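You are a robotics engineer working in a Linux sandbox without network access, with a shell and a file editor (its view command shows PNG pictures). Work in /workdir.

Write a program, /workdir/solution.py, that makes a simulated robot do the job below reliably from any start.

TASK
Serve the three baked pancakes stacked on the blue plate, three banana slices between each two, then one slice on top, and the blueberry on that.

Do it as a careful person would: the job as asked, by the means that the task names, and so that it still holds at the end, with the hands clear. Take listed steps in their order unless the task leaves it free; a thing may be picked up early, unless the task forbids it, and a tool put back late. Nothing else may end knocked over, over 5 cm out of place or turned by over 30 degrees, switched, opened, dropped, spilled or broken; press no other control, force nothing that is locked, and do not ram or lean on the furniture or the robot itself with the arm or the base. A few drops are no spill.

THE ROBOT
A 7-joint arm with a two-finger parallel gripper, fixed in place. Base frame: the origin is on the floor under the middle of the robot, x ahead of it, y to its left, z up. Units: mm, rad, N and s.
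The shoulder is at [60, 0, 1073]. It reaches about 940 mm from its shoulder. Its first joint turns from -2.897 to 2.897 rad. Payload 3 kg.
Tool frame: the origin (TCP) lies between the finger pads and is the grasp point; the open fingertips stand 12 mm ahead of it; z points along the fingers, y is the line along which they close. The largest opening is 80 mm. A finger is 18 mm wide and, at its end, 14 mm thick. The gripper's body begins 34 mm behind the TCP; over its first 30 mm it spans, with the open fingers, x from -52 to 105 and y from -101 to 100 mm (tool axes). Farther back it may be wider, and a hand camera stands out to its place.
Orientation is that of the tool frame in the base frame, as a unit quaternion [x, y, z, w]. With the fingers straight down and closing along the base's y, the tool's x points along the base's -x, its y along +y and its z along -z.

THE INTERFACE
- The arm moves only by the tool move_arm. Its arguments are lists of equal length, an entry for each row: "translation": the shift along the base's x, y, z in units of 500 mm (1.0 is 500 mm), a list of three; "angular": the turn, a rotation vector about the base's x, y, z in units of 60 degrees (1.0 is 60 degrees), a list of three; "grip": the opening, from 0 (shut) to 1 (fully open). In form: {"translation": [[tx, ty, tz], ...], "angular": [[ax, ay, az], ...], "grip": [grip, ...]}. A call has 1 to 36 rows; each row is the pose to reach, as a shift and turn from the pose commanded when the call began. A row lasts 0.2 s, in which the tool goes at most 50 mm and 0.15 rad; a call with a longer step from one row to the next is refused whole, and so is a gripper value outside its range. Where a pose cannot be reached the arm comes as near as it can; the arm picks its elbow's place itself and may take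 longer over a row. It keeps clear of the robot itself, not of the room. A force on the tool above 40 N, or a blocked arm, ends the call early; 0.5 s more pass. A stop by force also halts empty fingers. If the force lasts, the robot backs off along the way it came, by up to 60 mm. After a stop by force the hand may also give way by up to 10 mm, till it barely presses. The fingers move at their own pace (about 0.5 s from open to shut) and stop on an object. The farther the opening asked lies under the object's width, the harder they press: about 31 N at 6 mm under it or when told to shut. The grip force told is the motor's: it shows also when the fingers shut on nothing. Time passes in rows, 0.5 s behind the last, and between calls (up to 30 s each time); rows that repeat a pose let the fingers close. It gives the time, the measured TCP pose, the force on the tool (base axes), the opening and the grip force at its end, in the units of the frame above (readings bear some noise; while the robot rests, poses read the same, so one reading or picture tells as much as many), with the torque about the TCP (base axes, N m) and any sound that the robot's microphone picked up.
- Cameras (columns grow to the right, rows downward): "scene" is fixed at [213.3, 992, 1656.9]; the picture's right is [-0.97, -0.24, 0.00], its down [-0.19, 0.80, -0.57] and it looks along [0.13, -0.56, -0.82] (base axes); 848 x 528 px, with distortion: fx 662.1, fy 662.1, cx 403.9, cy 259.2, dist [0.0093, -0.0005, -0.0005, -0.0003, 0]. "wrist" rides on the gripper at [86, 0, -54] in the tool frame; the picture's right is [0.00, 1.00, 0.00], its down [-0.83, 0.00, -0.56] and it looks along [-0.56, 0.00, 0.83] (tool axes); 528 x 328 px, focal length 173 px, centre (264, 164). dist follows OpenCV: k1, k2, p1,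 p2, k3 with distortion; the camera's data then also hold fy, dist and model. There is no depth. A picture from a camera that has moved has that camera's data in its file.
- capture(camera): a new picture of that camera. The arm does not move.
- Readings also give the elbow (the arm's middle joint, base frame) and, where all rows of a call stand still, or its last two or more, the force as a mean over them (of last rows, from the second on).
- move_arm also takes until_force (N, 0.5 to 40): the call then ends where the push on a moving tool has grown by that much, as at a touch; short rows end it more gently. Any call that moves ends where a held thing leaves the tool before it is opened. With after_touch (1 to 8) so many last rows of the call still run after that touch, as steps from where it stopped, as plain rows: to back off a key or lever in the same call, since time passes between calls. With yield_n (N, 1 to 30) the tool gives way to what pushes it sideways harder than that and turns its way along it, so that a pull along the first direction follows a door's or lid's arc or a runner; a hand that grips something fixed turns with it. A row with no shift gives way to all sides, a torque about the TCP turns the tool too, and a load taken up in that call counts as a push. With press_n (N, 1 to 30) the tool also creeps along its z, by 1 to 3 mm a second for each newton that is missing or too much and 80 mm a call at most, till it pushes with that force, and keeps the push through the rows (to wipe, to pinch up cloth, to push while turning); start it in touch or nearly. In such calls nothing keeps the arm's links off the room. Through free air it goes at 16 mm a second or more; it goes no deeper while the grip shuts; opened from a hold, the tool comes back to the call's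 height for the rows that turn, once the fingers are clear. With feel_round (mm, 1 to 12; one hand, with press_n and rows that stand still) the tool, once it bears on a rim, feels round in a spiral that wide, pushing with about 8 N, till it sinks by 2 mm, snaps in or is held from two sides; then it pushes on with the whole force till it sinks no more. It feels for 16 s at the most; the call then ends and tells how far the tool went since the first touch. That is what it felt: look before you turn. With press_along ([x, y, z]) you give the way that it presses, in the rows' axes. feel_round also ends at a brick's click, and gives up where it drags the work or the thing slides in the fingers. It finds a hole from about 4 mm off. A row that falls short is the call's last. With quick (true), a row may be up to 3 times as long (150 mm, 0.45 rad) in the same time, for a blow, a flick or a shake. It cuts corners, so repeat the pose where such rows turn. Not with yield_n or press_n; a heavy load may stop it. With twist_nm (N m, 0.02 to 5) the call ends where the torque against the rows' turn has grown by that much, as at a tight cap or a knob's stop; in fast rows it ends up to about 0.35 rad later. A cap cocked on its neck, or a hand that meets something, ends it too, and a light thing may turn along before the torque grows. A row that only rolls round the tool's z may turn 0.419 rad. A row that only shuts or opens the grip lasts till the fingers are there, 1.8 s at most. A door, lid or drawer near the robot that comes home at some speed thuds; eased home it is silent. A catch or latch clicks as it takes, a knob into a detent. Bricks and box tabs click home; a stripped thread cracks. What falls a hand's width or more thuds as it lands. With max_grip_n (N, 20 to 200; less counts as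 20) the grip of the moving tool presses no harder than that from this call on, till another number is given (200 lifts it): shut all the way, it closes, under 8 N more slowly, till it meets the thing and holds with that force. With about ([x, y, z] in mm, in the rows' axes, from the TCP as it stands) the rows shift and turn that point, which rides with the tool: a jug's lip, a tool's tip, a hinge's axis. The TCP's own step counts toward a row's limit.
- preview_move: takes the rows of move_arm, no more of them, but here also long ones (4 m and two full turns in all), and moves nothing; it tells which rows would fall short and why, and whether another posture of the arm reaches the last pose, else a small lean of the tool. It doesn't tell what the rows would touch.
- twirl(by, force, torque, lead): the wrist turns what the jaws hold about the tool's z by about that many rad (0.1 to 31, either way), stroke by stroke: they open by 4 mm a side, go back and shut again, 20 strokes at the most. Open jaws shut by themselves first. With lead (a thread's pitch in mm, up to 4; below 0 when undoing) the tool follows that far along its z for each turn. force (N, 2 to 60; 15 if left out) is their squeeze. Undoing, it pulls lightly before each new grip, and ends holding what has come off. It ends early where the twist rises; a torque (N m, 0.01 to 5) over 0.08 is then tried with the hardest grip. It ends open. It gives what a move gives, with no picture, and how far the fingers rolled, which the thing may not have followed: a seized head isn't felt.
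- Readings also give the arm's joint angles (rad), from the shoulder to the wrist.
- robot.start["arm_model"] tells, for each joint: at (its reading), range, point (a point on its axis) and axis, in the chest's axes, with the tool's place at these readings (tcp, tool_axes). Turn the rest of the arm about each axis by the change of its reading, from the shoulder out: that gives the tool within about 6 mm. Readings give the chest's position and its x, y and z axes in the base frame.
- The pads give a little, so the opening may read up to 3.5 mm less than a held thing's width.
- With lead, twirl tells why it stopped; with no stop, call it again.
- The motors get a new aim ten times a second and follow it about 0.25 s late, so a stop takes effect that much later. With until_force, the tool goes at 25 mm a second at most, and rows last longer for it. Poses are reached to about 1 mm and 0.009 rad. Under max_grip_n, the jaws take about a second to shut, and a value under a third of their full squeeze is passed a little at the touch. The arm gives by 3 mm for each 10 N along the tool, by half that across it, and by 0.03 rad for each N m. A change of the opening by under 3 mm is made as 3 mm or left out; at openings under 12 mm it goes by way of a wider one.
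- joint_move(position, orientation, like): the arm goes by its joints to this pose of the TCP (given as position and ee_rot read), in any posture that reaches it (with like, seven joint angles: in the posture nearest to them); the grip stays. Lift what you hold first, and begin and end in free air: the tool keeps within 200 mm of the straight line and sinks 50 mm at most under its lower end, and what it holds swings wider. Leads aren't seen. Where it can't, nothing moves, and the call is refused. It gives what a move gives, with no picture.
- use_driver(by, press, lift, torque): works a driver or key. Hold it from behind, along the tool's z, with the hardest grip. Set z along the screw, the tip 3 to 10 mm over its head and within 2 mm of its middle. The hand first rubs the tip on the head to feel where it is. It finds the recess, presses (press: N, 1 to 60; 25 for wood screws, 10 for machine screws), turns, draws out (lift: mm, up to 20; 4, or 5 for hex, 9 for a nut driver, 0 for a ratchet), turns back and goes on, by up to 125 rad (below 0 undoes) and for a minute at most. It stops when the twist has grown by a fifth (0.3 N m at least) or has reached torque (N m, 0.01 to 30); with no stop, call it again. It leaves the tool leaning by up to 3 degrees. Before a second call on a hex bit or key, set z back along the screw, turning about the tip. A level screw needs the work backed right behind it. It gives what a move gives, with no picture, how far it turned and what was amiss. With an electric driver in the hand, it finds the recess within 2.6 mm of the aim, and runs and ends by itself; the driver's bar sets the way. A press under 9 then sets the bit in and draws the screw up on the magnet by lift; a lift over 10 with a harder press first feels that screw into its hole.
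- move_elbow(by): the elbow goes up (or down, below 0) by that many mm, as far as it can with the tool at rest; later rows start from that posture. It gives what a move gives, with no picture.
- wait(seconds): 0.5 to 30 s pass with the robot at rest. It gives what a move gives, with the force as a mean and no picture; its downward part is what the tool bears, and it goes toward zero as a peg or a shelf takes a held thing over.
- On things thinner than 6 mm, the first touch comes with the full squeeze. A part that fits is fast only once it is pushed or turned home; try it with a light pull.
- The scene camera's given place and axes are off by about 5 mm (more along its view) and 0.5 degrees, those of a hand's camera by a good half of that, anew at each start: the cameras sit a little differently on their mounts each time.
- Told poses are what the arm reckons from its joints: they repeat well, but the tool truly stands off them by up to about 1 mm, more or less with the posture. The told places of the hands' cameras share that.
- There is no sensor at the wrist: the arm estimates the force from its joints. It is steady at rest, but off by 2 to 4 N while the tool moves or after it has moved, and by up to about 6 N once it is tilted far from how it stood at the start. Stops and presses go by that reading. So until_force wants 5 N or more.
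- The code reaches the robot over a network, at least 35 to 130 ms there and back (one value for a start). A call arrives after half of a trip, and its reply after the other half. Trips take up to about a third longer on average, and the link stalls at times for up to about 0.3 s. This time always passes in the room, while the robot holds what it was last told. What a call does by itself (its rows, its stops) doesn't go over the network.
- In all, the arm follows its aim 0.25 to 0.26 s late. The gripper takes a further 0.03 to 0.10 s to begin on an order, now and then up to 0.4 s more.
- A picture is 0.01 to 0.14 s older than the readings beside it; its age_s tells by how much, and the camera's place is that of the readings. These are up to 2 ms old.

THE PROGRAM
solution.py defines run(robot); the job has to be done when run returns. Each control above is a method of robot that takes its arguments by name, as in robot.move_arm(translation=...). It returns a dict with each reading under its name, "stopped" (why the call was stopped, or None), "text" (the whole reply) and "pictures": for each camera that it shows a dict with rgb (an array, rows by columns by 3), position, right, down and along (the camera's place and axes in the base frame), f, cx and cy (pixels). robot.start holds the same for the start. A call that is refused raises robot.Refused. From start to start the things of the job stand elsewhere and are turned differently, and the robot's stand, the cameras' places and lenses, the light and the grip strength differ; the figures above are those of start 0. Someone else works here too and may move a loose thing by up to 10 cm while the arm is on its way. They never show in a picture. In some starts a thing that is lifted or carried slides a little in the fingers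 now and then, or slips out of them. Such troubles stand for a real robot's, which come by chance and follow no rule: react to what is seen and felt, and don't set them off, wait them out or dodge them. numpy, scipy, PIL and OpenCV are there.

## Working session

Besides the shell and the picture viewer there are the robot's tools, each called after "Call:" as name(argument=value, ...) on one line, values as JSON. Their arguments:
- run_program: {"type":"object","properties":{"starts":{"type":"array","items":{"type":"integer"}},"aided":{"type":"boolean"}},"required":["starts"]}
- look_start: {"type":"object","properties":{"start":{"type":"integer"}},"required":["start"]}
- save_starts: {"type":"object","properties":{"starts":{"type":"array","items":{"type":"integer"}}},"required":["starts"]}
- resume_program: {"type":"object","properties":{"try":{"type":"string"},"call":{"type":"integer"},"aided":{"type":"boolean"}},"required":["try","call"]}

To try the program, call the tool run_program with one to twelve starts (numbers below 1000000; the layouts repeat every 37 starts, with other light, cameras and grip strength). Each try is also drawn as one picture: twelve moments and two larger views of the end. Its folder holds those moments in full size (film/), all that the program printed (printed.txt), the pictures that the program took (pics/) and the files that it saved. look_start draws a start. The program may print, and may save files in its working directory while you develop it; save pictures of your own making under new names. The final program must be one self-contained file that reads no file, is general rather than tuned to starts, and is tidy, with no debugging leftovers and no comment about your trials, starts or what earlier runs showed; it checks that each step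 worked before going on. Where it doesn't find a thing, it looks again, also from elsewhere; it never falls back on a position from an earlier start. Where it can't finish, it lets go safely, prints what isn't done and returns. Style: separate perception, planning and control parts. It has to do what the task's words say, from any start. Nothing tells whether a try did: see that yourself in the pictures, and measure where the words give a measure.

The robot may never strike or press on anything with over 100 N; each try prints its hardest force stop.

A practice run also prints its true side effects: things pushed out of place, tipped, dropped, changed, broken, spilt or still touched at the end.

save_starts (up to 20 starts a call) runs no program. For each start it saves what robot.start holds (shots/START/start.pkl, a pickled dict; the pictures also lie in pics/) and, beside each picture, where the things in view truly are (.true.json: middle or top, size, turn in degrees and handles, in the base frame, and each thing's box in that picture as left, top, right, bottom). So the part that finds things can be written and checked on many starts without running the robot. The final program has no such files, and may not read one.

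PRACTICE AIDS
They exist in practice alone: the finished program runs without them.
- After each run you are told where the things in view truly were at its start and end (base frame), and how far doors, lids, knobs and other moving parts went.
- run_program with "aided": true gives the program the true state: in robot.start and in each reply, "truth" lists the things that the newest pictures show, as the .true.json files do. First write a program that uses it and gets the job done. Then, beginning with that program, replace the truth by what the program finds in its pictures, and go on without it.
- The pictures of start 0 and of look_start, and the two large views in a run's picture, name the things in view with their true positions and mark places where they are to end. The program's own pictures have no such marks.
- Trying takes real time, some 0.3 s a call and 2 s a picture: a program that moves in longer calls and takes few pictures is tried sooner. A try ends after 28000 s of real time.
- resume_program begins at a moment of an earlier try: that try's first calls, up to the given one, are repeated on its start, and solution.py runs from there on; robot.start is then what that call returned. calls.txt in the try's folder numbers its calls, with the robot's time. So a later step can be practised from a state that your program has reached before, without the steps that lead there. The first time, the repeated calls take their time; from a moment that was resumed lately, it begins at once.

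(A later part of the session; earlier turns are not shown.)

```bash
cd /workdir && cat src/b_see.py
```

```text
# ======================================================================================
# Perception
# ======================================================================================

# A kind of thing: its middle lies so high over its underside, and its shape is points on its surface about that middle.
Kind = namedtuple("Kind", "name radius height shape colour")
Sighting = namedtuple("Sighting", "middle seen matched")    # the shares of its outline in view and found


def rounded(flat, across, tall, count):
    """Points on a round thing whose rim is half an ellipse."""
    return np.vstack([ring(count) * (flat + across * np.cos(a)) + UP * tall * np.sin(a) for a in np.linspace(-80, 80, 9) * DEG])


PANCAKE = Kind("pancake", PANCAKE_R, RIM_R, rounded(FLAT_R, RIM_R, RIM_R, 48), "baked")
PLATE = Kind("plate", PLATE_R, PLATE_RIM_Z - 1 - TABLE_Z, ring(96) * PLATE_R, "blue")
SLICE = Kind("slice", SLICE_R, SLICE_H, np.vstack([ring(32) * SLICE_R - UP * drop for drop in (0.5, SLICE_H - 0.5)]), "banana")
BERRY = Kind("berry", BERRY_R, BERRY_H / 2, rounded(0.0, BERRY_R, BERRY_H / 2, 24), "blue")


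def ramp(values, low, high):
    return np.clip((values - low) / (high - low), 0, 1)


def softened(misses):
    """Misses as they count in a fit: large ones have little say."""
    return np.sign(misses) * np.sqrt(np.log1p(misses ** 2))


def grey_of(picture):
    """The colour that grey things have in this camera; most of the room is grey."""
    pixels = picture["rgb"].reshape(-1, 3) + 1.0
    return np.median(pixels / pixels.mean(axis=1, keepdims=True), axis=0)


def axes_of(picture):
    return Rotation.from_matrix(np.column_stack([picture["right"], picture["down"], picture["along"]])).as_matrix()


class View:
    """A picture, split into colour layers, with the geometry of its camera."""

    def __init__(self, picture, grey, tool=None):
        self.told = np.array(picture["position"], float), axes_of(picture)
        self.position, self.axes = self.told
        self.focal = np.array([picture["f"], picture.get("fy", picture["f"])], float)
        self.centre = np.array([picture["cx"], picture["cy"]], float) - 0.5
        self.distortion = np.array(picture.get("dist", np.zeros(5)), float)
        self.tool = tool
        red, green, blue = cv2.split(cv2.GaussianBlur((picture["rgb"] / grey).astype(np.float32), (0, 0), 0.7))
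        light = (red + green + blue) / 3
        warmth = (red + green) / 2 - blue
        warm, pale = warmth / (light + 5), (2 * green - red - blue) / (light + 5)
        self.layers = dict(gleam=np.log(light + 10), shades=cv2.merge([light / 2, warmth, red - green]),
                           baked=ramp(warm, 0.10, 0.22), toast=ramp(warm, 0.45, 0.6), blue=ramp(-warm, 0.08, 0.22),
                           banana=ramp(pale, 0.05, 0.10), wood=ramp(warm, 0.2, 0.28) * ramp(-warm, -0.6, -0.5),
                           open=np.ones_like(light), bare=ramp(-warm, -0.2, -0.12))

    def mounted(self, error):
        """Allows for how the camera sits on its mount (a shift and a turn), and blanks out the hand."""
        self.position, self.axes = self.remounted(error)
        for part in hand_parts(self.tool.opening):
            corners = cv2.convexHull(np.round(self.project(placed(part, self.tool))).astype(np.int32))
            for mask in ("open", "bare"):
                cv2.fillConvexPoly(self.layers[mask], corners, 0)
        return self

    def remounted(self, error):
        position, axes = self.told
        return position + axes @ error[:3], axes @ rotation(error[3:])

    def project(self, points, camera=None):
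        position, axes = camera or (self.position, self.axes)
        local = (points - position) @ axes
        flat = np.clip(local[..., :2] / np.maximum(local[..., 2:], 1e-3), -4, 4)
        k1, k2, p1, p2, k3 = self.distortion
        x, y = flat[..., 0], flat[..., 1]
        r2 = np.minimum(x * x + y * y, 2.0)
        radial = 1 + r2 * (k1 + r2 * (k2 + r2 * k3))
        bent = np.stack([x * radial + 2 * p1 * x * y + p2 * (r2 + 2 * x * x),
                         y * radial + 2 * p2 * x * y + p1 * (r2 + 2 * y * y)], axis=-1)
        return bent * self.focal + self.centre

    def sample(self, layer, pixels):
        """A layer's values at a two-dimensional array of pixels; zero outside the picture."""
        return cv2.remap(self.layers[layer], pixels.astype(np.float32), None, cv2.INTER_LINEAR)

    def pixel_size(self, place):
        """How many millimetres a pixel covers at this place."""
        return max((place - self.position) @ self.axes[:, 2], 1.0) / self.focal[0]

    def from_above(self, around, reach, cell, *layers):
        """Places on a level grid round a point, and these layers as they show there."""
        steps = np.arange(-int(reach / cell), int(reach / cell) + 1) * cell
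        places = around + np.stack(np.meshgrid(steps, steps, [0.0]), axis=-1)[:, :, 0]
        pixels = self.project(places)
        return places, *[self.sample(layer, pixels) for layer in layers]


def hand_parts(opening):
    """Convex parts of the hand that the wrist camera sees, in the tool frame."""
    pad = lattice([-10.5, 10.5], [0, 16], [PAD_TIP + 1, PAD_BACK - 2]) + [0, opening / 2, 0]
    link = np.vstack([lattice([-11, 11], [6, 18], [PAD_BACK]), lattice([-14, 14], [8, 30], [-22, -36])]) + [0, opening / 2, 0]
    return [pad, link, pad * [1, -1, 1], link * [1, -1, 1], lattice([-30, 28], [-110, 110], [-34, -40])]


# ---- finding round things roughly

def ring_kernel(inner, outer, cell):
    steps = np.arange(-int(outer / cell), int(outer / cell) + 1) * cell
    radius = np.hypot(steps, steps[:, None])
    kernel = ((radius >= inner) & (radius <= outer)).astype(np.float32)
    return kernel / kernel.sum()


def ring_mean(layer, visible, inner, outer, cell):
    """A layer's mean in a ring round each cell; what can't be seen draws it toward one half."""
    kernel = ring_kernel(inner, outer, cell)
    share = cv2.filter2D(visible, -1, kernel, borderType=cv2.BORDER_CONSTANT)
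    doubt = np.maximum(0.6 - share, 0)
    return (cv2.filter2D(layer * visible, -1, kernel, borderType=cv2.BORDER_CONSTANT) + doubt / 2) / (share + doubt)


def candidates(view, kind, around, reach, least=0.55):
    """Places at the height of this point where a patch of the thing's colour and size shows, the best first."""
    size, cell = kind.radius, max(kind.radius / 14, 1.0)
    places, visible, colour, toast = view.from_above(around, reach + 1.6 * size, cell, "open", kind.colour, "toast")
    inner = 0.6 * size if kind is PLATE else 0.0
    rim = (1.1 * size, 1.3 * size) if size > 30 else (1.3 * size, 1.7 * size)
    score = ring_mean(colour, visible, inner, 0.9 * size, cell) - ring_mean(colour, visible, *rim, cell)
    if kind is PANCAKE:
        score *= ramp(ring_mean(toast, visible, 0, 0.75 * size, cell), 0.1, 0.3)
    score[np.linalg.norm(places - around, axis=-1) > reach] = 0
    found = []
    while score.max() > least:
        best = places.reshape(-1, 3)[score.argmax()]
        found.append(best)
        score[np.linalg.norm(places - best, axis=-1) < 1.5 * size] = 0
    return found


# ---- fitting outlines

def outline(view, points):
    """Evenly spaced points on the outline that a convex shape shows, and the outward directions in the picture."""
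    pixels = view.project(points)
    hull = cv2.convexHull(pixels.astype(np.float32), returnPoints=False).ravel()
    hull = np.r_[hull, hull[0]]
    sides = np.diff(pixels[hull], axis=0)
    marks = np.r_[0, np.cumsum(np.linalg.norm(sides, axis=1))]
    along = np.linspace(0, marks[-1], int(np.clip(marks[-1] / 2.5, 24, 160)), endpoint=False)
    k = np.searchsorted(marks, along, side="right") - 1
    t = ((along - marks[k]) / (marks[k + 1] - marks[k]))[:, None]
    outward = np.column_stack([sides[k, 1], -sides[k, 0]]) / (marks[k + 1] - marks[k])[:, None]
    return points[hull[k]] * (1 - t) + points[hull[k + 1]] * t, outward


def edges(view, kind, points, outward, span):
    """For each outline point: the nearby pixel where the thing ends, whether one shows, and whether it is in view."""
    steps = np.arange(-2 * round(span) - 6, 2 * round(span) + 7) / 2
    start = view.project(points)
    pixels = start[:, None] + outward[:, None] * steps[:, None]
    shades, colour, visible = (view.sample(layer, pixels) for layer in ("shades", kind.colour, "open"))
    fall = np.linalg.norm(shades[:, 3:-7] - shades[:, 7:-3], axis=-1)
    score = fall * (colour[:, :-10] - colour[:, 10:]) * (np.minimum(visible[:, 1:-9], visible[:, 9:-1]) > 0.99)
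    rows, best = np.arange(len(points)), 1 + score[:, 1:-1].argmax(axis=1)
    before, peak, after = fall[rows, best - 1], fall[rows, best], fall[rows, best + 1]
    offset = steps[best + 5] + np.clip((after - before) / np.maximum(4 * (2 * peak - before - after), 1e-3), -0.25, 0.25)
    in_view = visible[:, len(steps) // 2 - 4:len(steps) // 2 + 5].min(axis=1) > 0.99
    return start + outward * offset[:, None], score[rows, best] > 2, in_view


def fit_outline(view, kind, place, doubts, span):
    """The values for which place(values, points) best matches the picture, with the shares of outline seen and found.

    The values start at zero; each has its doubt. The last one, added here, lets the outline swell a little.
    """
    values, doubts = np.zeros(len(doubts) + 1), np.r_[doubts, 0.5]
    size = view.pixel_size(place(values[:-1], np.zeros(3)))
    slack = 0.6 + 1.0 / size
    for reach in (max(span / size, 3), max(span / size / 2, 3), slack + 1.5):
        points, outward = outline(view, place(values[:-1], kind.shape))
        origin = place(values[:-1], np.zeros(3))
        local = (points - origin) @ (place(values[:-1], np.eye(3)) - origin).T
        pixels, found, in_view = edges(view, kind, points, outward, reach)

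        def misses(values):
            return np.sum((view.project(place(values[:-1], local)) - pixels) * outward, axis=1) + values[-1]

        def costs(values):
            return np.r_[softened(misses(values)[found] / slack), values / doubts]

        values = least_squares(costs, values, x_scale=doubts, max_nfev=15).x
    matched = found & (np.abs(misses(values)) < slack + 0.5)
    return values[:-1], in_view.mean(), matched.mean()


def sight(view, kind, guess, span=8.0, height_doubt=0.01):
    """The best match for an upright thing near the guessed middle."""
    shift, seen, matched = fit_outline(view, kind, lambda shift, points: guess + shift + points, [span, span, height_doubt], span)
    return Sighting(guess + shift, seen, matched)


def convincing(sighting, least=0.35, share=0.65):
    """Whether at least so much of the whole outline was found, and this share of the part in view."""
    return sighting.matched >= max(least, share * sighting.seen)


def find(view, kind, around, reach, share=0.65):
    """The middles of all things of a kind that show within reach of this point and at its height, the nearest first."""
    sightings = [sight(view, kind, guess, 3 + kind.radius / 8) for guess in candidates(view, kind, around, reach)]
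    middles = [sighting.middle for sighting in sightings if convincing(sighting, share=share)]
    return sorted(middles, key=lambda middle: apart(middle, around))


def find_loose(view, kind, around, reach, ground):
    """Like find, for pieces of fruit that lie at whatever height ground(place) gives."""
    found = []
    for guess in candidates(view, kind, at_height(around, BOARD_Z + kind.height), reach):
        for _ in range(2):
            guess = view.position + (guess - view.position) * (
                (view.position[2] - ground(guess) - kind.height) / (view.position[2] - guess[2]))
        sighting = sight(view, kind, guess, 5.0)
        if convincing(sighting):
            found.append(sighting.middle)
    return found


def see_hold(view, hold):
    """How a pancake hangs in the jaws, starting from how it is thought to; None if none shows there."""
    across = unit(cross(hold.normal, [0, 0, 1.0]))
    frame = np.column_stack([across, cross(hold.normal, across), hold.normal])

    def tilted(values):
        return frame @ rotation([values[3], values[4], 0.0])

    def place(values, points):
        return placed(points @ tilted(values).T + hold.middle + values[:3], view.tool)

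    values, seen, matched = fit_outline(view, PANCAKE, place, [4.0, 3.0, 4.0, 4 * DEG, 4 * DEG], 6.0)
    if matched < max(0.2, 0.4 * seen) or share_of(view, "banana", place(values, ring(48) * 0.7 * PANCAKE_R)) < 0.75:
        return None
    return hold._replace(middle=hold.middle + values[:3], normal=tilted(values)[:, 2])


def share_of(view, colour, points):
    """How much of this colour shows at these points."""
    return float(np.mean(view.sample(colour, view.project(points[None]))))


def shows_at(view, kind, middle):
    """Whether a piece of fruit shows by its colour with its middle about here."""
    return share_of(view, kind.colour, middle + ring(12) * 0.4 * kind.radius) > 0.5


# ---- the rack and the board

def rough_rack(view, around):
    """The middle and turn of the patch of evenly spaced bright wires near this point; None if there is none."""
    around, reach = at_height(around, WIRE_Z), 230
    places, bare, gleam = view.from_above(around, reach, 1.0, "bare", "gleam")
    bare = cv2.erode(np.float32(bare > 0.5), np.ones((7, 7)))
    ridges = (np.clip(gleam - cv2.GaussianBlur(gleam, (0, 0), 4), -0.15, 0.15) * bare)[::2, ::2].ravel()
    offsets = (places - around)[::2, ::2, :2].reshape(-1, 2)
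    waves = {yaw: ridges @ np.exp(2j * np.pi * offsets @ heading(yaw)[:2] / WIRE_GAP) for yaw in np.arange(0, 180) * DEG}
    yaw = max(waves, key=lambda yaw: abs(waves[yaw]))
    xs = (np.arange(-16, 17) + np.angle(waves[yaw]) / (2 * np.pi)) * WIRE_GAP
    ys = np.arange(-reach, reach + 1.0)

    def along_wires(layer, beside):
        grid = np.stack(np.meshgrid(xs + beside, ys), axis=-1) @ rotation(UP * yaw)[:2, :2].T + reach
        return cv2.blur(cv2.remap(layer, np.float32(grid), None, cv2.INTER_LINEAR), (1, 3))

    shine = along_wires(gleam, 0) - np.maximum(along_wires(gleam, -5), along_wires(gleam, 5))
    evidence = (ramp(shine, 0.02, 0.12) - 0.3) * along_wires(bare, 0)
    scores = cv2.boxFilter(evidence, -1, (WIRES, 2 * CROSS_BAR_Y - 7), normalize=False, borderType=cv2.BORDER_CONSTANT)
    row, column = np.unravel_index(scores.argmax(), scores.shape)
    if scores.max() < 100:
        return None
    return np.r_[(around + rotation(UP * yaw) @ [xs[column], ys[row], 0])[:2], yaw]


def find_rack(view, around):
    """The rack near this point, placed by its wires and its two cross bars; None if it doesn't show."""
    wire_xs = (np.arange(WIRES) - WIRES // 2) * WIRE_GAP
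    wires = lattice(wire_xs, np.arange(-84, 85, 3), [WIRE_Z])
    bars = lattice(np.add.outer(wire_xs[:-1] + WIRE_GAP / 2, [-2, 0, 2]).ravel(), [-CROSS_BAR_Y, CROSS_BAR_Y], [CROSS_BAR_Z])

    def shine(pose, points, across):
        local = points[:, None] + np.outer([-4, 0, 4], across)
        pixels = view.project(local @ rotation(UP * pose[2]).T + at_height(pose, 0))
        bare = view.sample("bare", pixels).min(axis=1)
        return bare @ np.tanh(view.sample("gleam", pixels) @ [-0.5, 1, -0.5] / 0.3)

    rough = rough_rack(view, around)
    if rough is None:
        return None
    sideways = [rough + np.r_[heading(rough[2])[:2] * x, turn] for x in np.arange(-2, 2.1, 0.5) for turn in np.arange(-2, 2.1, 0.2) * DEG]
    pose = max(sideways, key=lambda pose: shine(pose, wires, [1, 0, 0]))
    lengthways = [pose + heading(pose[2] + np.pi / 2) * y for y in np.arange(-12, 12.1, 0.5)]
    pose = max(lengthways, key=lambda pose: shine(pose, bars, [0, 1, 0]))
    return Rect(pose[:2], pose[2], RACK_HALF) if shine(pose, bars, [0, 1, 0]) > 2 else None


def find_board(view, around, reach=220):
    """The rectangle round the largest patch of wood near this point; None if there is none."""
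    places, visible, wood, banana = view.from_above(at_height(around, BOARD_Z), reach, 2.0, "open", "wood", "banana")
    patch = cv2.morphologyEx((visible * wood * (1 - banana) > 0.5).astype(np.uint8), cv2.MORPH_OPEN, np.ones((5, 5)))
    count, labels, stats, _ = cv2.connectedComponentsWithStats(patch)
    if count < 2 or stats[1:, cv2.CC_STAT_AREA].max() < 3000:
        return None
    points = places[labels == 1 + stats[1:, cv2.CC_STAT_AREA].argmax()][:, :2].astype(np.float32)
    centre, size, angle = cv2.minAreaRect(points)
    return Rect(np.array(centre), angle * DEG, np.array(size) / 2 + 1)


# ---- the wrist camera's mount

def mount_error(views, found):
    """How the wrist camera sits on its mount, from the slices found in several views; None if these don't agree."""
    groups = [[middle for middles in found for middle in middles if apart(middle, first) < 25] for first in found[0]]
    groups = [group for group in groups if len(group) == len(views)]
    if len(groups) < 4:
        return None
    doubts = np.r_[3.0, 3.0, 5.0, [0.3 * DEG] * 3]
    pixels = np.array([view.project(middles) for view, middles in zip(views, np.swapaxes(groups, 0, 1))])
    means = np.mean(groups, axis=1)

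    def misses(values):
        middles = means + np.c_[values[6:].reshape(-1, 2), np.zeros(len(means))]
        return np.ravel([view.project(middles, view.remounted(values[:6])) for view in views] - pixels)

    scales = np.r_[doubts, np.ones(2 * len(means))]
    values = least_squares(lambda values: np.r_[misses(values) / 0.6, values[:6] / doubts], 0 * scales, x_scale=scales).x
    return values[:6] if np.std(misses(values)) < 0.8 and np.all(np.abs(values[:6]) < 5 * doubts) else None
```

```bash
cd /workdir && cat src/c_plan.py
```

```text
# ======================================================================================
# Planning
# ======================================================================================

SHOULDER = np.array([60.0, 0.0, 1073.0])
UPPER_ARM, FOREARM, FOREARM_KINK = 326.6, 392.8, 12.1 * DEG
WRIST_BACK, WRIST_ASIDE = 207.0, 88.0
TOOL_DOWN = np.diag([1.0, -1.0, -1.0])
CAMERA_AT = np.array([86.0, 0.0, -54.0])

WEDGE = 12.5            # the least opening round a pancake: it hangs in the jaws by its weight, unsqueezed
LEAST_GAP, SAFE_GAP = 2.5, 4.5      # between the lower finger and the rack's frame
DEPTHS = np.arange(33.5, 43.6, 1.0)     # how far from a pancake's middle the pad's back edge may bear on it
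INSIDE_EDGE = 11.0      # a pancake is drawn out till its middle is this far inside the rack's edge
DRAW_LIFT = 5.5
SLIDE_IN = 40.0         # the level way along which the lower finger goes under a pancake
SLICE_RING = 32.0       # the slices of a layer lie on a circle of this radius
SLICE_TURNS = (0.0, 116 * DEG, -116 * DEG)

HAND = np.vstack([
    lattice(np.linspace(-31, 31, 6), np.linspace(-101, 101, 29), [-34]),         # body, toward the fingers
    lattice(np.linspace(-31, 31, 6), [-101, 101], np.linspace(-44, -104, 6)),    # body, both ends
    lattice([66, 86, 105], [-20, 0, 20], [-36, -60, -85]),                       # camera
    lattice([-52], [-20, 0, 20], [-36, -60, -85]),                               # plug
    *[52 * ring(12) + [0, 0, z] for z in (-115, -160, -205)]])                   # wrist


def best_first(options):
    """The choices from pairs of cost and choice, the cheapest first."""
    return [choice for _, choice in sorted(options, key=lambda option: option[0])]


def finger(opening, sign):
    """Points on the finger at the tool's +y or -y."""
    across = np.linspace(-PAD_HALF, PAD_HALF, 4)
    points = np.vstack([lattice(across, [0, FINGER_THICK], [PAD_TIP, 4, PAD_BACK]), lattice(across, [27], [-16, -30])])
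    return (points + [0, opening / 2, 0]) * [1, sign, 1]


@dataclass
class World:
    """Where things stand, as last seen."""
    plate: np.ndarray = None
    rack: Rect = None
    board: Rect = None
    pancakes: list = field(default_factory=list)    # the middles of those not yet served
    slices: list = field(default_factory=list)      # the tops of those not on the stack
    berry: np.ndarray = None
    stack: np.ndarray = None                        # the middle of the top pancake's upper face
    layer: list = field(default_factory=list)       # the tops of the slices on that face

    def heights(self, points, margin):
        """The height of what stands under each point, or within the margin of it."""
        xy = points[:, :2]
        radius = np.linalg.norm(xy - self.plate[:2], axis=1) if self.plate is not None else np.inf
        z = np.where(radius < PLATE_R + margin, np.interp(radius + margin, *PLATE_PROFILE), TABLE_Z)
        for rect, top in ((self.board, BOARD_Z), (self.rack, RACK_Z)):
            if rect is not None:
                z = np.where(outside(rect, xy) < margin, np.maximum(z, top), z)
        discs = [(middle + UP * RIM_R, PANCAKE_R) for middle in self.pancakes]
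        discs += [(top, SLICE_R) for top in self.slices + self.layer]
        if self.stack is not None:
            discs.append((self.stack, PANCAKE_R))
        if self.berry is not None:
            discs.append((self.berry + UP * BERRY_H / 2, BERRY_R))
        for top, size in discs:
            z = np.where(np.linalg.norm(xy - top[:2], axis=1) < size + margin, np.maximum(z, top[2]), z)
        return z

    def room(self, points, margin=5.0):
        """The least height of these points over what stands under them."""
        return float(np.min(points[:, 2] - self.heights(points, margin)))

    def without(self, place):
        """The same, less the pancake or piece of fruit at this place."""
        def others(things):
            return [thing for thing in things if np.linalg.norm(thing - place) > 9]

        berry = self.berry if self.berry is not None and others([self.berry]) else None
        return replace(self, pancakes=others(self.pancakes), slices=others(self.slices), layer=others(self.layer), berry=berry)

    def ground(self, place):
        """The height of the table, board or plate at this place."""
        return World(plate=self.plate, board=self.board).heights(place[None], 0.0)[0]


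# ---- the arm's reach

def posture(pose):
    """With the elbow up: the span from shoulder to wrist, and the wrist's twist, bend and roll."""
    along = pose.R[:, 2]
    flange = pose.p - WRIST_BACK * along - SHOULDER
    forearm = unit(flange)
    for _ in range(4):
        wrist = flange - WRIST_ASIDE * unit(forearm - along * (forearm @ along) + 1e-9)
        span = np.linalg.norm(wrist)
        corner = np.arccos(np.clip((span ** 2 + FOREARM ** 2 - UPPER_ARM ** 2) / (2 * span * FOREARM), -1, 1))
        slope = np.arcsin(wrist[2] / span) - corner - FOREARM_KINK
        forearm = heading(azimuth_of(wrist)) * np.cos(slope) + UP * np.sin(slope)
    hinge = unit(cross(forearm, along))
    twist = np.arccos(np.clip(hinge @ heading(azimuth_of(wrist) + np.pi / 2), -1, 1))
    roll = np.arctan2(cross(hinge, pose.R[:, 0]) @ along, hinge @ pose.R[:, 0])
    return span, twist, np.arccos(forearm @ along), wrap(roll + 135 * DEG)


def ease(pose):
    """How far the arm stays from its limits at this pose: about in rad, negative beyond them."""
    span, twist, bend, roll = posture(pose)
    return min((UPPER_ARM + FOREARM - 3 - span) / 70, (span - 230) / 100, 2.25 - twist, bend - 0.25, 2.7 - abs(roll))


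def bearing(place):
    return azimuth_of(np.asarray(place)[:2] - SHOULDER[:2])


def upright(spin, lean=0.0):
    """Fingers down and the camera toward this azimuth; with lean, the fingers point that way too."""
    return dip(spin, -lean) @ rotation(UP * spin) @ TOOL_DOWN


def slanted(azimuth, pitch, side):
    """The jaws one over the other and tipped down toward the azimuth; the camera is left (side 1) or right (-1)."""
    along, closing = heading(azimuth), UP * side
    return dip(azimuth, pitch) @ np.column_stack([cross(closing, along), closing, along])


# ---- ways through the air

def to_polar(pose):
    """Reach, bearing, height, spin, two tilts and opening; the spin is counted as the last joint can wind it."""
    axis = cross(-UP, pose.R[:, 2])
    tilt = axis / max(np.linalg.norm(axis), 1e-9) * np.arccos(np.clip(-pose.R[2, 2], -1, 1))
    turn = bearing(pose.p)
    spin = turn + 220 * DEG + wrap(azimuth_of(rotation(-tilt) @ pose.R[:, 0]) - turn - 220 * DEG)
    return np.r_[apart(pose.p, SHOULDER), turn, pose.p[2], spin, (rotation(-UP * spin) @ tilt)[:2], pose.opening]


def from_polar(state):
    reach, turn, z, spin, tilt_x, tilt_y, opening = state
    return Pose(at_height(SHOULDER + reach * heading(turn), z),
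                rotation(UP * spin) @ rotation([tilt_x, tilt_y, 0.0]) @ TOOL_DOWN, opening)


def route(start, goal, world, load=None, margin=22.0):
    """Legs that lead up, across over everything on the table, and down. The load is given in the tool frame.

    An empty hand hangs straight down for a long spin, and the arm draws in where it would be stretched.
    """
    first, last = to_polar(start), to_polar(goal)
    t = np.linspace(0, 1, 21)[:, None]
    states = first + (last - first) * t
    if load is None:
        power = 1 + 2 * max(0.0, abs(last[3] - first[3]) - 0.5)
        states[:, 4:6] = first[4:6] * (1 - t) ** power + last[4:6] * t ** power
    spans = np.maximum(680, np.maximum(posture(start)[0] - 150 * t, posture(goal)[0] - 150 * (1 - t)))[:, 0]
    for _ in range(2):
        cruise = 0.0
        for pose in map(from_polar, states):
            parts = [HAND, finger(pose.opening, 1), finger(pose.opening, -1)] + ([] if load is None else [load])
            cruise = max(cruise, pose.p[2] + margin - world.room(placed(np.vstack(parts), pose), margin))
        states[:, 2] = np.maximum(states[:, 2], cruise)
        for state, span in zip(states[1:-1], spans[1:-1]):
            state[0] -= max(0.0, posture(from_polar(state))[0] - span)
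    way = [from_polar(state) for state in states]
    return [way[:1], way[1:], [goal]]


def view_poses(target, distance, near_spin, behind):
    """Poses from which the wrist camera looks down on the target, the handiest first.

    The camera stands so far behind the target that this shows clear of the fingers, and nearer the robot if it must.
    """
    options = []
    for spin, lean, nearer in product(bearing(target) + np.arange(110, 351, 30) * DEG, (30 * DEG, 18 * DEG), (0, 45, 90)):
        R = upright(spin, lean)
        camera = target + UP * distance - heading(spin) * behind - heading(bearing(target)) * nearer
        pose = Pose(camera - R @ CAMERA_AT, R, OPEN)
        if ease(pose) > 0.05:
            options.append((abs(spin - near_spin) - 4 * min(ease(pose), 0.35) - lean + nearer / 30, pose))
    return best_first(options)


# ---- pancakes

Grip = namedtuple("Grip", "azimuth pitch side ahead aside cost")    # ahead, aside: the middle, from the pad's back edge
Scoop = namedtuple("Scoop", "front under lifting")
Laying = namedtuple("Laying", "above touch lowering leaving")


def pad_pose(edge, R, side, opening):
    """The pose that has the middle of the lower pad's back edge at this place."""
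    return Pose(edge + R[:, 1] * side * opening / 2 - R[:, 2] * PAD_BACK, R, opening)


def tipped(middle, offset, azimuth, tilt):
    """Where a point of a pancake's underside goes as the pancake is tipped toward the azimuth, rolling on its rim."""
    ahead = heading(azimuth)
    return middle + ahead * (FLAT_R + RIM_R * tilt) + dip(azimuth, tilt) @ (offset - ahead * FLAT_R - UP * RIM_R)


def scoop(middle, grip):
    """The pose in front of an overhanging pancake, that with a finger under it, and those that start to tip it up.

    The finger follows the pancake's arc and rather gets ahead of it, so that the round rim never comes onto the pad.
    Shutting the jaws at the last pose tips the pancake on until it is a little steeper than the pads.
    """
    R, ahead = slanted(grip.azimuth, grip.pitch, grip.side), heading(grip.azimuth)
    offset = -rotation(UP * grip.azimuth) @ [grip.ahead, grip.aside, 0.0]
    under = pad_pose(middle + offset - UP * (RIM_R + 2.5), R, grip.side, OPEN)
    rise = tipped(middle, offset, grip.azimuth, grip.pitch + 3 * DEG)[2] - (middle[2] - RIM_R)
    last = np.arcsin(max(2.0, rise - (OPEN - WEDGE) / 2 * np.cos(grip.pitch)) / (FLAT_R + grip.ahead))
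    lifting = [pad_pose(tipped(middle, offset, grip.azimuth, tilt) + ahead * max(0.0, tilt / DEG - 13) / 4, R, grip.side, OPEN)
               for tilt in np.linspace(0, last, int(np.ceil(last / (3 * DEG))) + 1)]
    return Scoop(shifted(under, -ahead * SLIDE_IN), under, lifting)


def depth_of(grip):
    """How far from the pancake's middle the pad's back edge bears on it."""
    return np.hypot(grip.ahead, max(0.0, abs(grip.aside) - PAD_HALF))


def shortfall(grip):
    """How much deeper the grip should be; the steeper it is, the farther the pancake slides before it is wedged."""
    return depth_of(grip) - np.interp(grip.pitch / DEG, [27, 39], [37.5, 33.5])


def finger_gap(middle, grip, rack, to_draw):
    """How far the lower finger stays from the rack's frame; for drawing a pancake out, its tip may reach under it."""
    _, under, lifting = scoop(middle, grip)
    if to_draw:
        points = placed(finger(OPEN, -grip.side), shifted(under, UP * DRAW_LIFT))
        return float(np.min(outside(rack, points) + np.clip(RACK_Z - 3 - points[:, 2], 0, 2.5)))
    poses = [under, *lifting] + [lifting[-1]._replace(opening=OPEN - shut) for shut in (6, 12, 24)]
    points = np.vstack([placed(finger(pose.opening, -grip.side), pose) for pose in poses])
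    return float(outside(rack, points[points[:, 2] < RACK_Z + 1]).min())


def grips(middle, world, azimuths=None, to_draw=True):
    """The ways to get a finger under a pancake on the rack, the safest first."""
    sites = []
    for depth, aside in product(DEPTHS, np.arange(-36.0, 37, 3)):
        beside = max(0.0, abs(aside) - PAD_HALF)
        cost = 0.4 * depth + 0.8 * max(0.0, depth - 41.5) + beside / 3.5 + abs(aside) / 20
        sites.append((cost, np.sqrt(depth ** 2 - beside ** 2), aside))
    sites = np.array(sites)
    corners = lattice([0, PAD_LENGTH - 3], [-PAD_HALF, 0, PAD_HALF], [0]) - np.c_[sites[:, 1:], np.zeros(len(sites))][:, None]
    found = []
    for azimuth in bearing(middle) + np.r_[-110:-14:5, 15:111:5] * DEG if azimuths is None else azimuths:
        side = 1 if wrap(azimuth - bearing(middle)) > 0 else -1
        gaps = outside(world.rack, middle + corners @ rotation(UP * azimuth).T).min(axis=1)
        order = np.argsort(sites[:, 0] - 1.5 * np.minimum(gaps, SAFE_GAP + 0.5))
        for cost, ahead, aside in sites[order[gaps[order] > LEAST_GAP - 1][:14 if azimuths is None else 50]]:
            found.append(least_pitch(middle, Grip(azimuth, 0.0, side, ahead, aside, cost), world, to_draw))
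    return sorted(filter(None, found), key=lambda grip: grip.cost)


def least_pitch(middle, grip, world, to_draw):
    """The grip with the least pitch at which the hand clears everything, and its cost; None if there is none."""
    rest = replace(world.without(middle), rack=None)
    for pitch in np.arange(21, 44, 2) * DEG:
        grip = grip._replace(pitch=pitch)
        front, under, lifting = scoop(middle, grip)
        freedom = min(ease(front), ease(under), ease(lifting[-1]))
        if freedom < -0.25:
            return None
        slide = [shifted(front, (under.p - front.p) * t) for t in (0, 0.25, 0.5, 0.75, 1)]
        hand = np.vstack([placed(HAND, pose) for pose in slide + lifting[-1:]])
        lower = np.vstack([placed(finger(OPEN, -grip.side), pose) for pose in slide])
        if freedom > 0 and min(world.room(hand, 3.0), rest.room(lower)) > 4:
            gap = finger_gap(middle, grip, world.rack, to_draw)
            cost = grip.cost + pitch / (6 * DEG) - 1.5 * min(gap, SAFE_GAP) - 12 * min(freedom, 0.25)
            return grip._replace(cost=cost) if gap >= LEAST_GAP else None
    return None


def draw_way(middle, grip, rack):
    """How a pancake can be drawn farther over the rack's edge by the finger under it."""
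    back = -heading(grip.azimuth + np.arctan2(grip.aside - np.clip(grip.aside, -PAD_HALF, PAD_HALF), grip.ahead))
    return back * max([length for length in range(1, 19) if outside(rack, middle + back * length) < -INSIDE_EDGE], default=0)


def expected_hold(grip):
    """How a pancake hangs in the jaws after this grip."""
    R = slanted(0.0, 0.0, grip.side)
    droop = dip(np.arctan2(grip.aside, grip.ahead), 7 * DEG)
    return Hold(R.T @ droop @ [grip.ahead, grip.aside, 0] + [0, 0, PAD_BACK], R.T @ droop @ UP, grip.side, WEDGE + 0.5)


def held_points(hold):
    """Points round a held pancake's rim, in the tool frame."""
    across = unit(cross(hold.normal, [0, 0, 1.0]))
    circle = ring(16) @ np.array([across, cross(hold.normal, across), hold.normal]) * PANCAKE_R
    return np.vstack([hold.middle + circle + hold.normal * side for side in (-RIM_R, RIM_R)])


def tipping_skew(hold):
    """On open jaws a pancake tips away from the pad's nearest corner: this far left of where the fingers point."""
    aside = hold.side * hold.middle[0]
    return np.arctan2(aside - np.clip(aside, -PAD_HALF, PAD_HALF), hold.middle[2] - PAD_BACK)


def slide_on(hold, pitch):
    """How far a pancake slides ahead, off the finger, while it is let down."""
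    return 8 + 11 * pitch + 0.7 * (37 - np.hypot(hold.middle[0], hold.middle[2]))


def next_seat(world):
    """Where the middle of the next pancake's underside is to lie."""
    return at_height(world.plate, PLATE_FLOOR_Z) if world.stack is None else world.stack + UP * SLICE_H


def laying(hold, azimuth, world):
    """Poses that set a held pancake's far rim down and then lower its near side on the opening jaws."""
    side, ahead, seat = hold.side, heading(azimuth), next_seat(world)
    floor = PLATE_FLOOR_Z if world.stack is None else world.stack[2]
    offset = -rotation(UP * azimuth) @ [hold.middle[2] - PAD_BACK, side * hold.middle[0], 0.0]

    def clear(*poses):
        return world.room(np.vstack([placed(HAND, pose) for pose in poses])) > 4

    for pitch in np.arange(22, 60) * DEG:
        middle = seat + UP * RIM_R - heading(azimuth + 1.3 * tipping_skew(hold)) * slide_on(hold, pitch)
        R = slanted(azimuth, pitch, side)
        normal = R @ hold.normal
        lowest = hold.middle + FLAT_R * R.T @ unit(normal * normal[2] - UP)
        place = tipped(middle, UP * RIM_R, azimuth_of(normal), np.arccos(normal[2])) - R @ hold.middle
        touch = Pose(at_height(place, middle[2] - (R @ lowest)[2] - 1.5), R, hold.opening)
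        if clear(touch):
            break
    else:
        return None

    def finger_clear(pose):
        ground = replace(world, layer=[])
        return shifted(pose, UP * max(0.0, 2.5 - ground.room(placed(finger(pose.opening, -side), pose), 2.0)))

    first_tilt, last_tilt = pitch, np.arcsin((floor + 22 - seat[2]) / (FLAT_R - offset @ ahead))
    lowering = []
    for t in np.linspace(0, 1, 11)[1:]:
        edge = tipped(middle, offset, azimuth, first_tilt + (last_tilt - first_tilt) * t)
        opening = hold.opening + (OPEN - hold.opening) * min(1.0, 1.35 * t)
        for pitch in np.arange(pitch - 2 * DEG, 80 * DEG, DEG / 2):
            pose = finger_clear(pad_pose(edge, slanted(azimuth, pitch, side), side, opening))
            if pitch > (20 + 36 * t) * DEG and clear(pose, shifted(pose, -ahead * 12 + UP * 4)):
                break
        else:
            return None
        lowering.append(pose)
    back = -heading(azimuth + tipping_skew(hold))
    leaving = [finger_clear(shifted(pose, back * way + UP * way / 3)) for way in (5, 10, 15, 20)]
    if not clear(*leaving):
        return None
    return Laying(shifted(touch, UP * 16), touch, lowering, leaving + [shifted(leaving[-1], UP * 50 + back * 12)])


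def lay_azimuths(hold, world):
    """The directions from which a pancake can be laid, the safest first; on slices, the finger needs a gap between two."""
    turn = bearing(world.plate)
    if world.layer:
        angles = np.sort([azimuth_of(top - world.stack) for top in world.layer])
        widths = np.diff(np.r_[angles, angles[0] + 2 * np.pi])
        trials = [(abs(off) / (8 * DEG) - 4 * width, angle + width / 2 + np.pi - tipping_skew(hold) / 2 + off)
                  for angle, width in zip(angles, widths) for off in np.arange(-10, 11, 5) * DEG]
    else:
        trials = [(0.0, turn + hold.side * off) for off in np.arange(20, 111, 10) * DEG]
    options = []
    for cost, azimuth in trials:
        plan = laying(hold, azimuth, world) if 0 < hold.side * wrap(azimuth - turn) < 140 * DEG else None
        if plan is not None:
            freedom = min(ease(pose) for pose in (shifted(plan.above, UP * 60), plan.above, plan.lowering[-1], plan.leaving[-1]))
            steepness = -plan.touch.R[2, 2] - plan.lowering[-1].R[2, 2]
            if freedom > 0:
                options.append((cost + 4 * steepness - min(freedom, 0.6), azimuth))
    return best_first(options)


# ---- fruit

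def slice_seats(hold, world):
    """Where the three slices go on the top pancake, counted from its middle, so that one held like this can follow."""
    azimuths = lay_azimuths(hold, replace(world, layer=[])) or [bearing(world.plate) + hold.side * 70 * DEG]
    return [heading(azimuths[0] + tipping_skew(hold) / 2 + turn) * SLICE_RING for turn in SLICE_TURNS]


def fruit_pose(foot, lean, spin, opening):
    """The pose with the pads on either side of a piece of fruit whose underside has its middle at the foot."""
    R = upright(spin, lean)
    pad_middle = (PAD_TIP + PAD_BACK) / 2
    height = 2.0 + PAD_HALF * np.sin(lean) + (PAD_TIP - pad_middle) * np.cos(lean)
    return Pose(foot + UP * height - R[:, 2] * pad_middle, R, opening)


def fruit_grip(foot, seat, opening, world):
    """The tool's lean, and its spins for taking a piece of fruit and for setting it down; None if the hand has no room."""
    def best_spin(place, lean):
        options = [(np.inf, None)]
        for turn in np.arange(-235, 6, 15) * DEG:
            pose = fruit_pose(place, lean, bearing(place) + turn, opening)
            fingers = placed(np.vstack([finger(opening, 1), finger(opening, -1)]), pose)
            if ease(pose) > 0.02 and world.room(placed(HAND, pose)) > 4 and world.room(fingers, 2.0) > -1.0:
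                options.append((0.02 * abs(turn + 25 * DEG) + 0.1 * lean - min(ease(pose), 0.3), bearing(place) + turn))
        return min(options, key=lambda option: option[0])

    options = []
    for lean in np.arange(0, 41, 4) * DEG:
        (take_cost, take), (put_cost, put) = best_spin(foot, lean), best_spin(seat, lean)
        if take is not None and put is not None:
            options.append((take_cost + put_cost, (lean, take, put)))
    return best_first(options)[0] if options else None
```

```bash
cd /workdir && cat src/d_arm.py
```

```text
# ======================================================================================
# Control
# ======================================================================================

class Trouble(Exception):
    """A step did not go as planned."""


class Slipped(Trouble):
    """The robot reports that a held thing left the fingers."""


def between(first, second, t):
    return Pose(first.p + (second.p - first.p) * t, rotation(turn_between(first.R, second.R) * t) @ first.R,
                first.opening + (second.opening - first.opening) * t)


def rows_along(poses, step, turn):
    """Rows that lead smoothly from the first of these poses through the others, starting and ending slowly."""
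    lengths = [max(np.linalg.norm(b.p - a.p) / step, np.linalg.norm(turn_between(a.R, b.R)) / turn, 1e-6)
               for a, b in zip(poses, poses[1:])]
    marks = np.r_[0, np.cumsum(lengths)]
    if marks[-1] < 1e-3 and poses[0].opening == poses[-1].opening:
        return []
    t = np.linspace(0, 1, int(np.ceil(1.3 * marks[-1])) + 1)[1:]
    rows = []
    for mark in marks[-1] * (0.4 * t + 0.6 * t * t * (3 - 2 * t)):
        k = min(np.searchsorted(marks, mark) - 1, len(lengths) - 1)
        rows.append(between(poses[k], poses[k + 1], (mark - marks[k]) / lengths[k]))
    return rows


class Arm:
    """Moves the tool through poses given in the base frame, and checks that it got there."""
    MOST_ROWS = 36

    def __init__(self, robot):
        self.robot = robot
        self.reading = robot.start
        self.pose = self.measured()

    def measured(self):
        return Pose(np.array(self.reading["position"], float), Rotation.from_quat(self.reading["ee_rot"]).as_matrix(),
                    self.reading["gripper_width"])

    def arguments(self, rows):
        return dict(translation=[((row.p - self.pose.p) / 500).tolist() for row in rows],
                    angular=[(turn_between(self.pose.R, row.R) / (60 * DEG)).tolist() for row in rows],
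                    grip=[float(np.clip(row.opening / OPEN, 0, 1)) for row in rows])

    def reaches(self, poses):
        """Whether the arm can go through these poses, one after the other."""
        picks = np.unique(np.linspace(0, len(poses) - 1, self.MOST_ROWS).round().astype(int))
        try:
            return "would fall short" not in self.robot.preview_move(**self.arguments([poses[k] for k in picks]))
        except self.robot.Refused:
            return False

    def run(self, rows, releasing=False):
        """One row each 0.2 s. While the jaws are meant to release a thing, its leaving them is no trouble."""
        while rows:
            part = rows[:self.MOST_ROWS]
            self.reading = self.robot.move_arm(**self.arguments(part))
            stop = self.reading["stopped"]
            if not stop and not any(key.startswith("out of reach") for key in self.reading):
                self.pose, rows = part[-1], rows[len(part):]
                continue
            now = self.measured()
            done = int(np.argmin([np.linalg.norm(row.p - now.p) + abs(row.opening - now.opening) for row in part]))
            self.pose = now._replace(opening=part[done].opening)
            if not stop or "left the tool" not in stop:
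                raise Trouble(stop or "a pose was out of reach")
            if not releasing:
                raise Slipped(stop)
            rows = rows[min(done + 1, len(part)):] or rows[-1:]

    def move(self, *poses, step=45.0, releasing=False):
        self.run(rows_along([self.pose, *poses], step, 0.14), releasing)

    def travel(self, legs, step=45.0, turn=0.14):
        rows, start = [], self.pose
        for leg in legs:
            rows += rows_along([start, *leg], step, turn)
            start = leg[-1]
        self.run(rows)

    def open_to(self, opening):
        self.run([self.pose._replace(opening=opening)], releasing=True)

    def close_to(self, least):
        """Shuts the jaws to within a millimetre over this opening; they go by whole millimetres from where they are."""
        now = self.reading["gripper_width"]
        self.open_to(now - np.floor(now - least) + 0.3)
        self.pose = self.pose._replace(opening=max(self.pose.opening, self.reading["gripper_width"]))


class Cameras:
    """Takes pictures and makes views of them."""

    def __init__(self, arm):
        self.arm = arm
        pictures, tool = arm.reading["pictures"], arm.measured()
        self.greys = {camera: grey_of(picture) for camera, picture in pictures.items()}
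        self.offset = tool.R.T @ (pictures["wrist"]["position"] - tool.p)
        self.axes = tool.R.T @ axes_of(pictures["wrist"])
        self.mount_error = np.zeros(6)

    def picture(self, camera):
        return self.arm.robot.capture(camera=camera)["pictures"][camera]

    def scene(self):
        return View(self.picture("scene"), self.greys["scene"])

    def wrist(self):
        picture = self.picture("wrist")
        R = axes_of(picture) @ self.axes.T
        tool = Pose(picture["position"] - R @ self.offset, R, self.arm.reading["gripper_width"])
        return View(picture, self.greys["wrist"], tool).mounted(self.mount_error)
```

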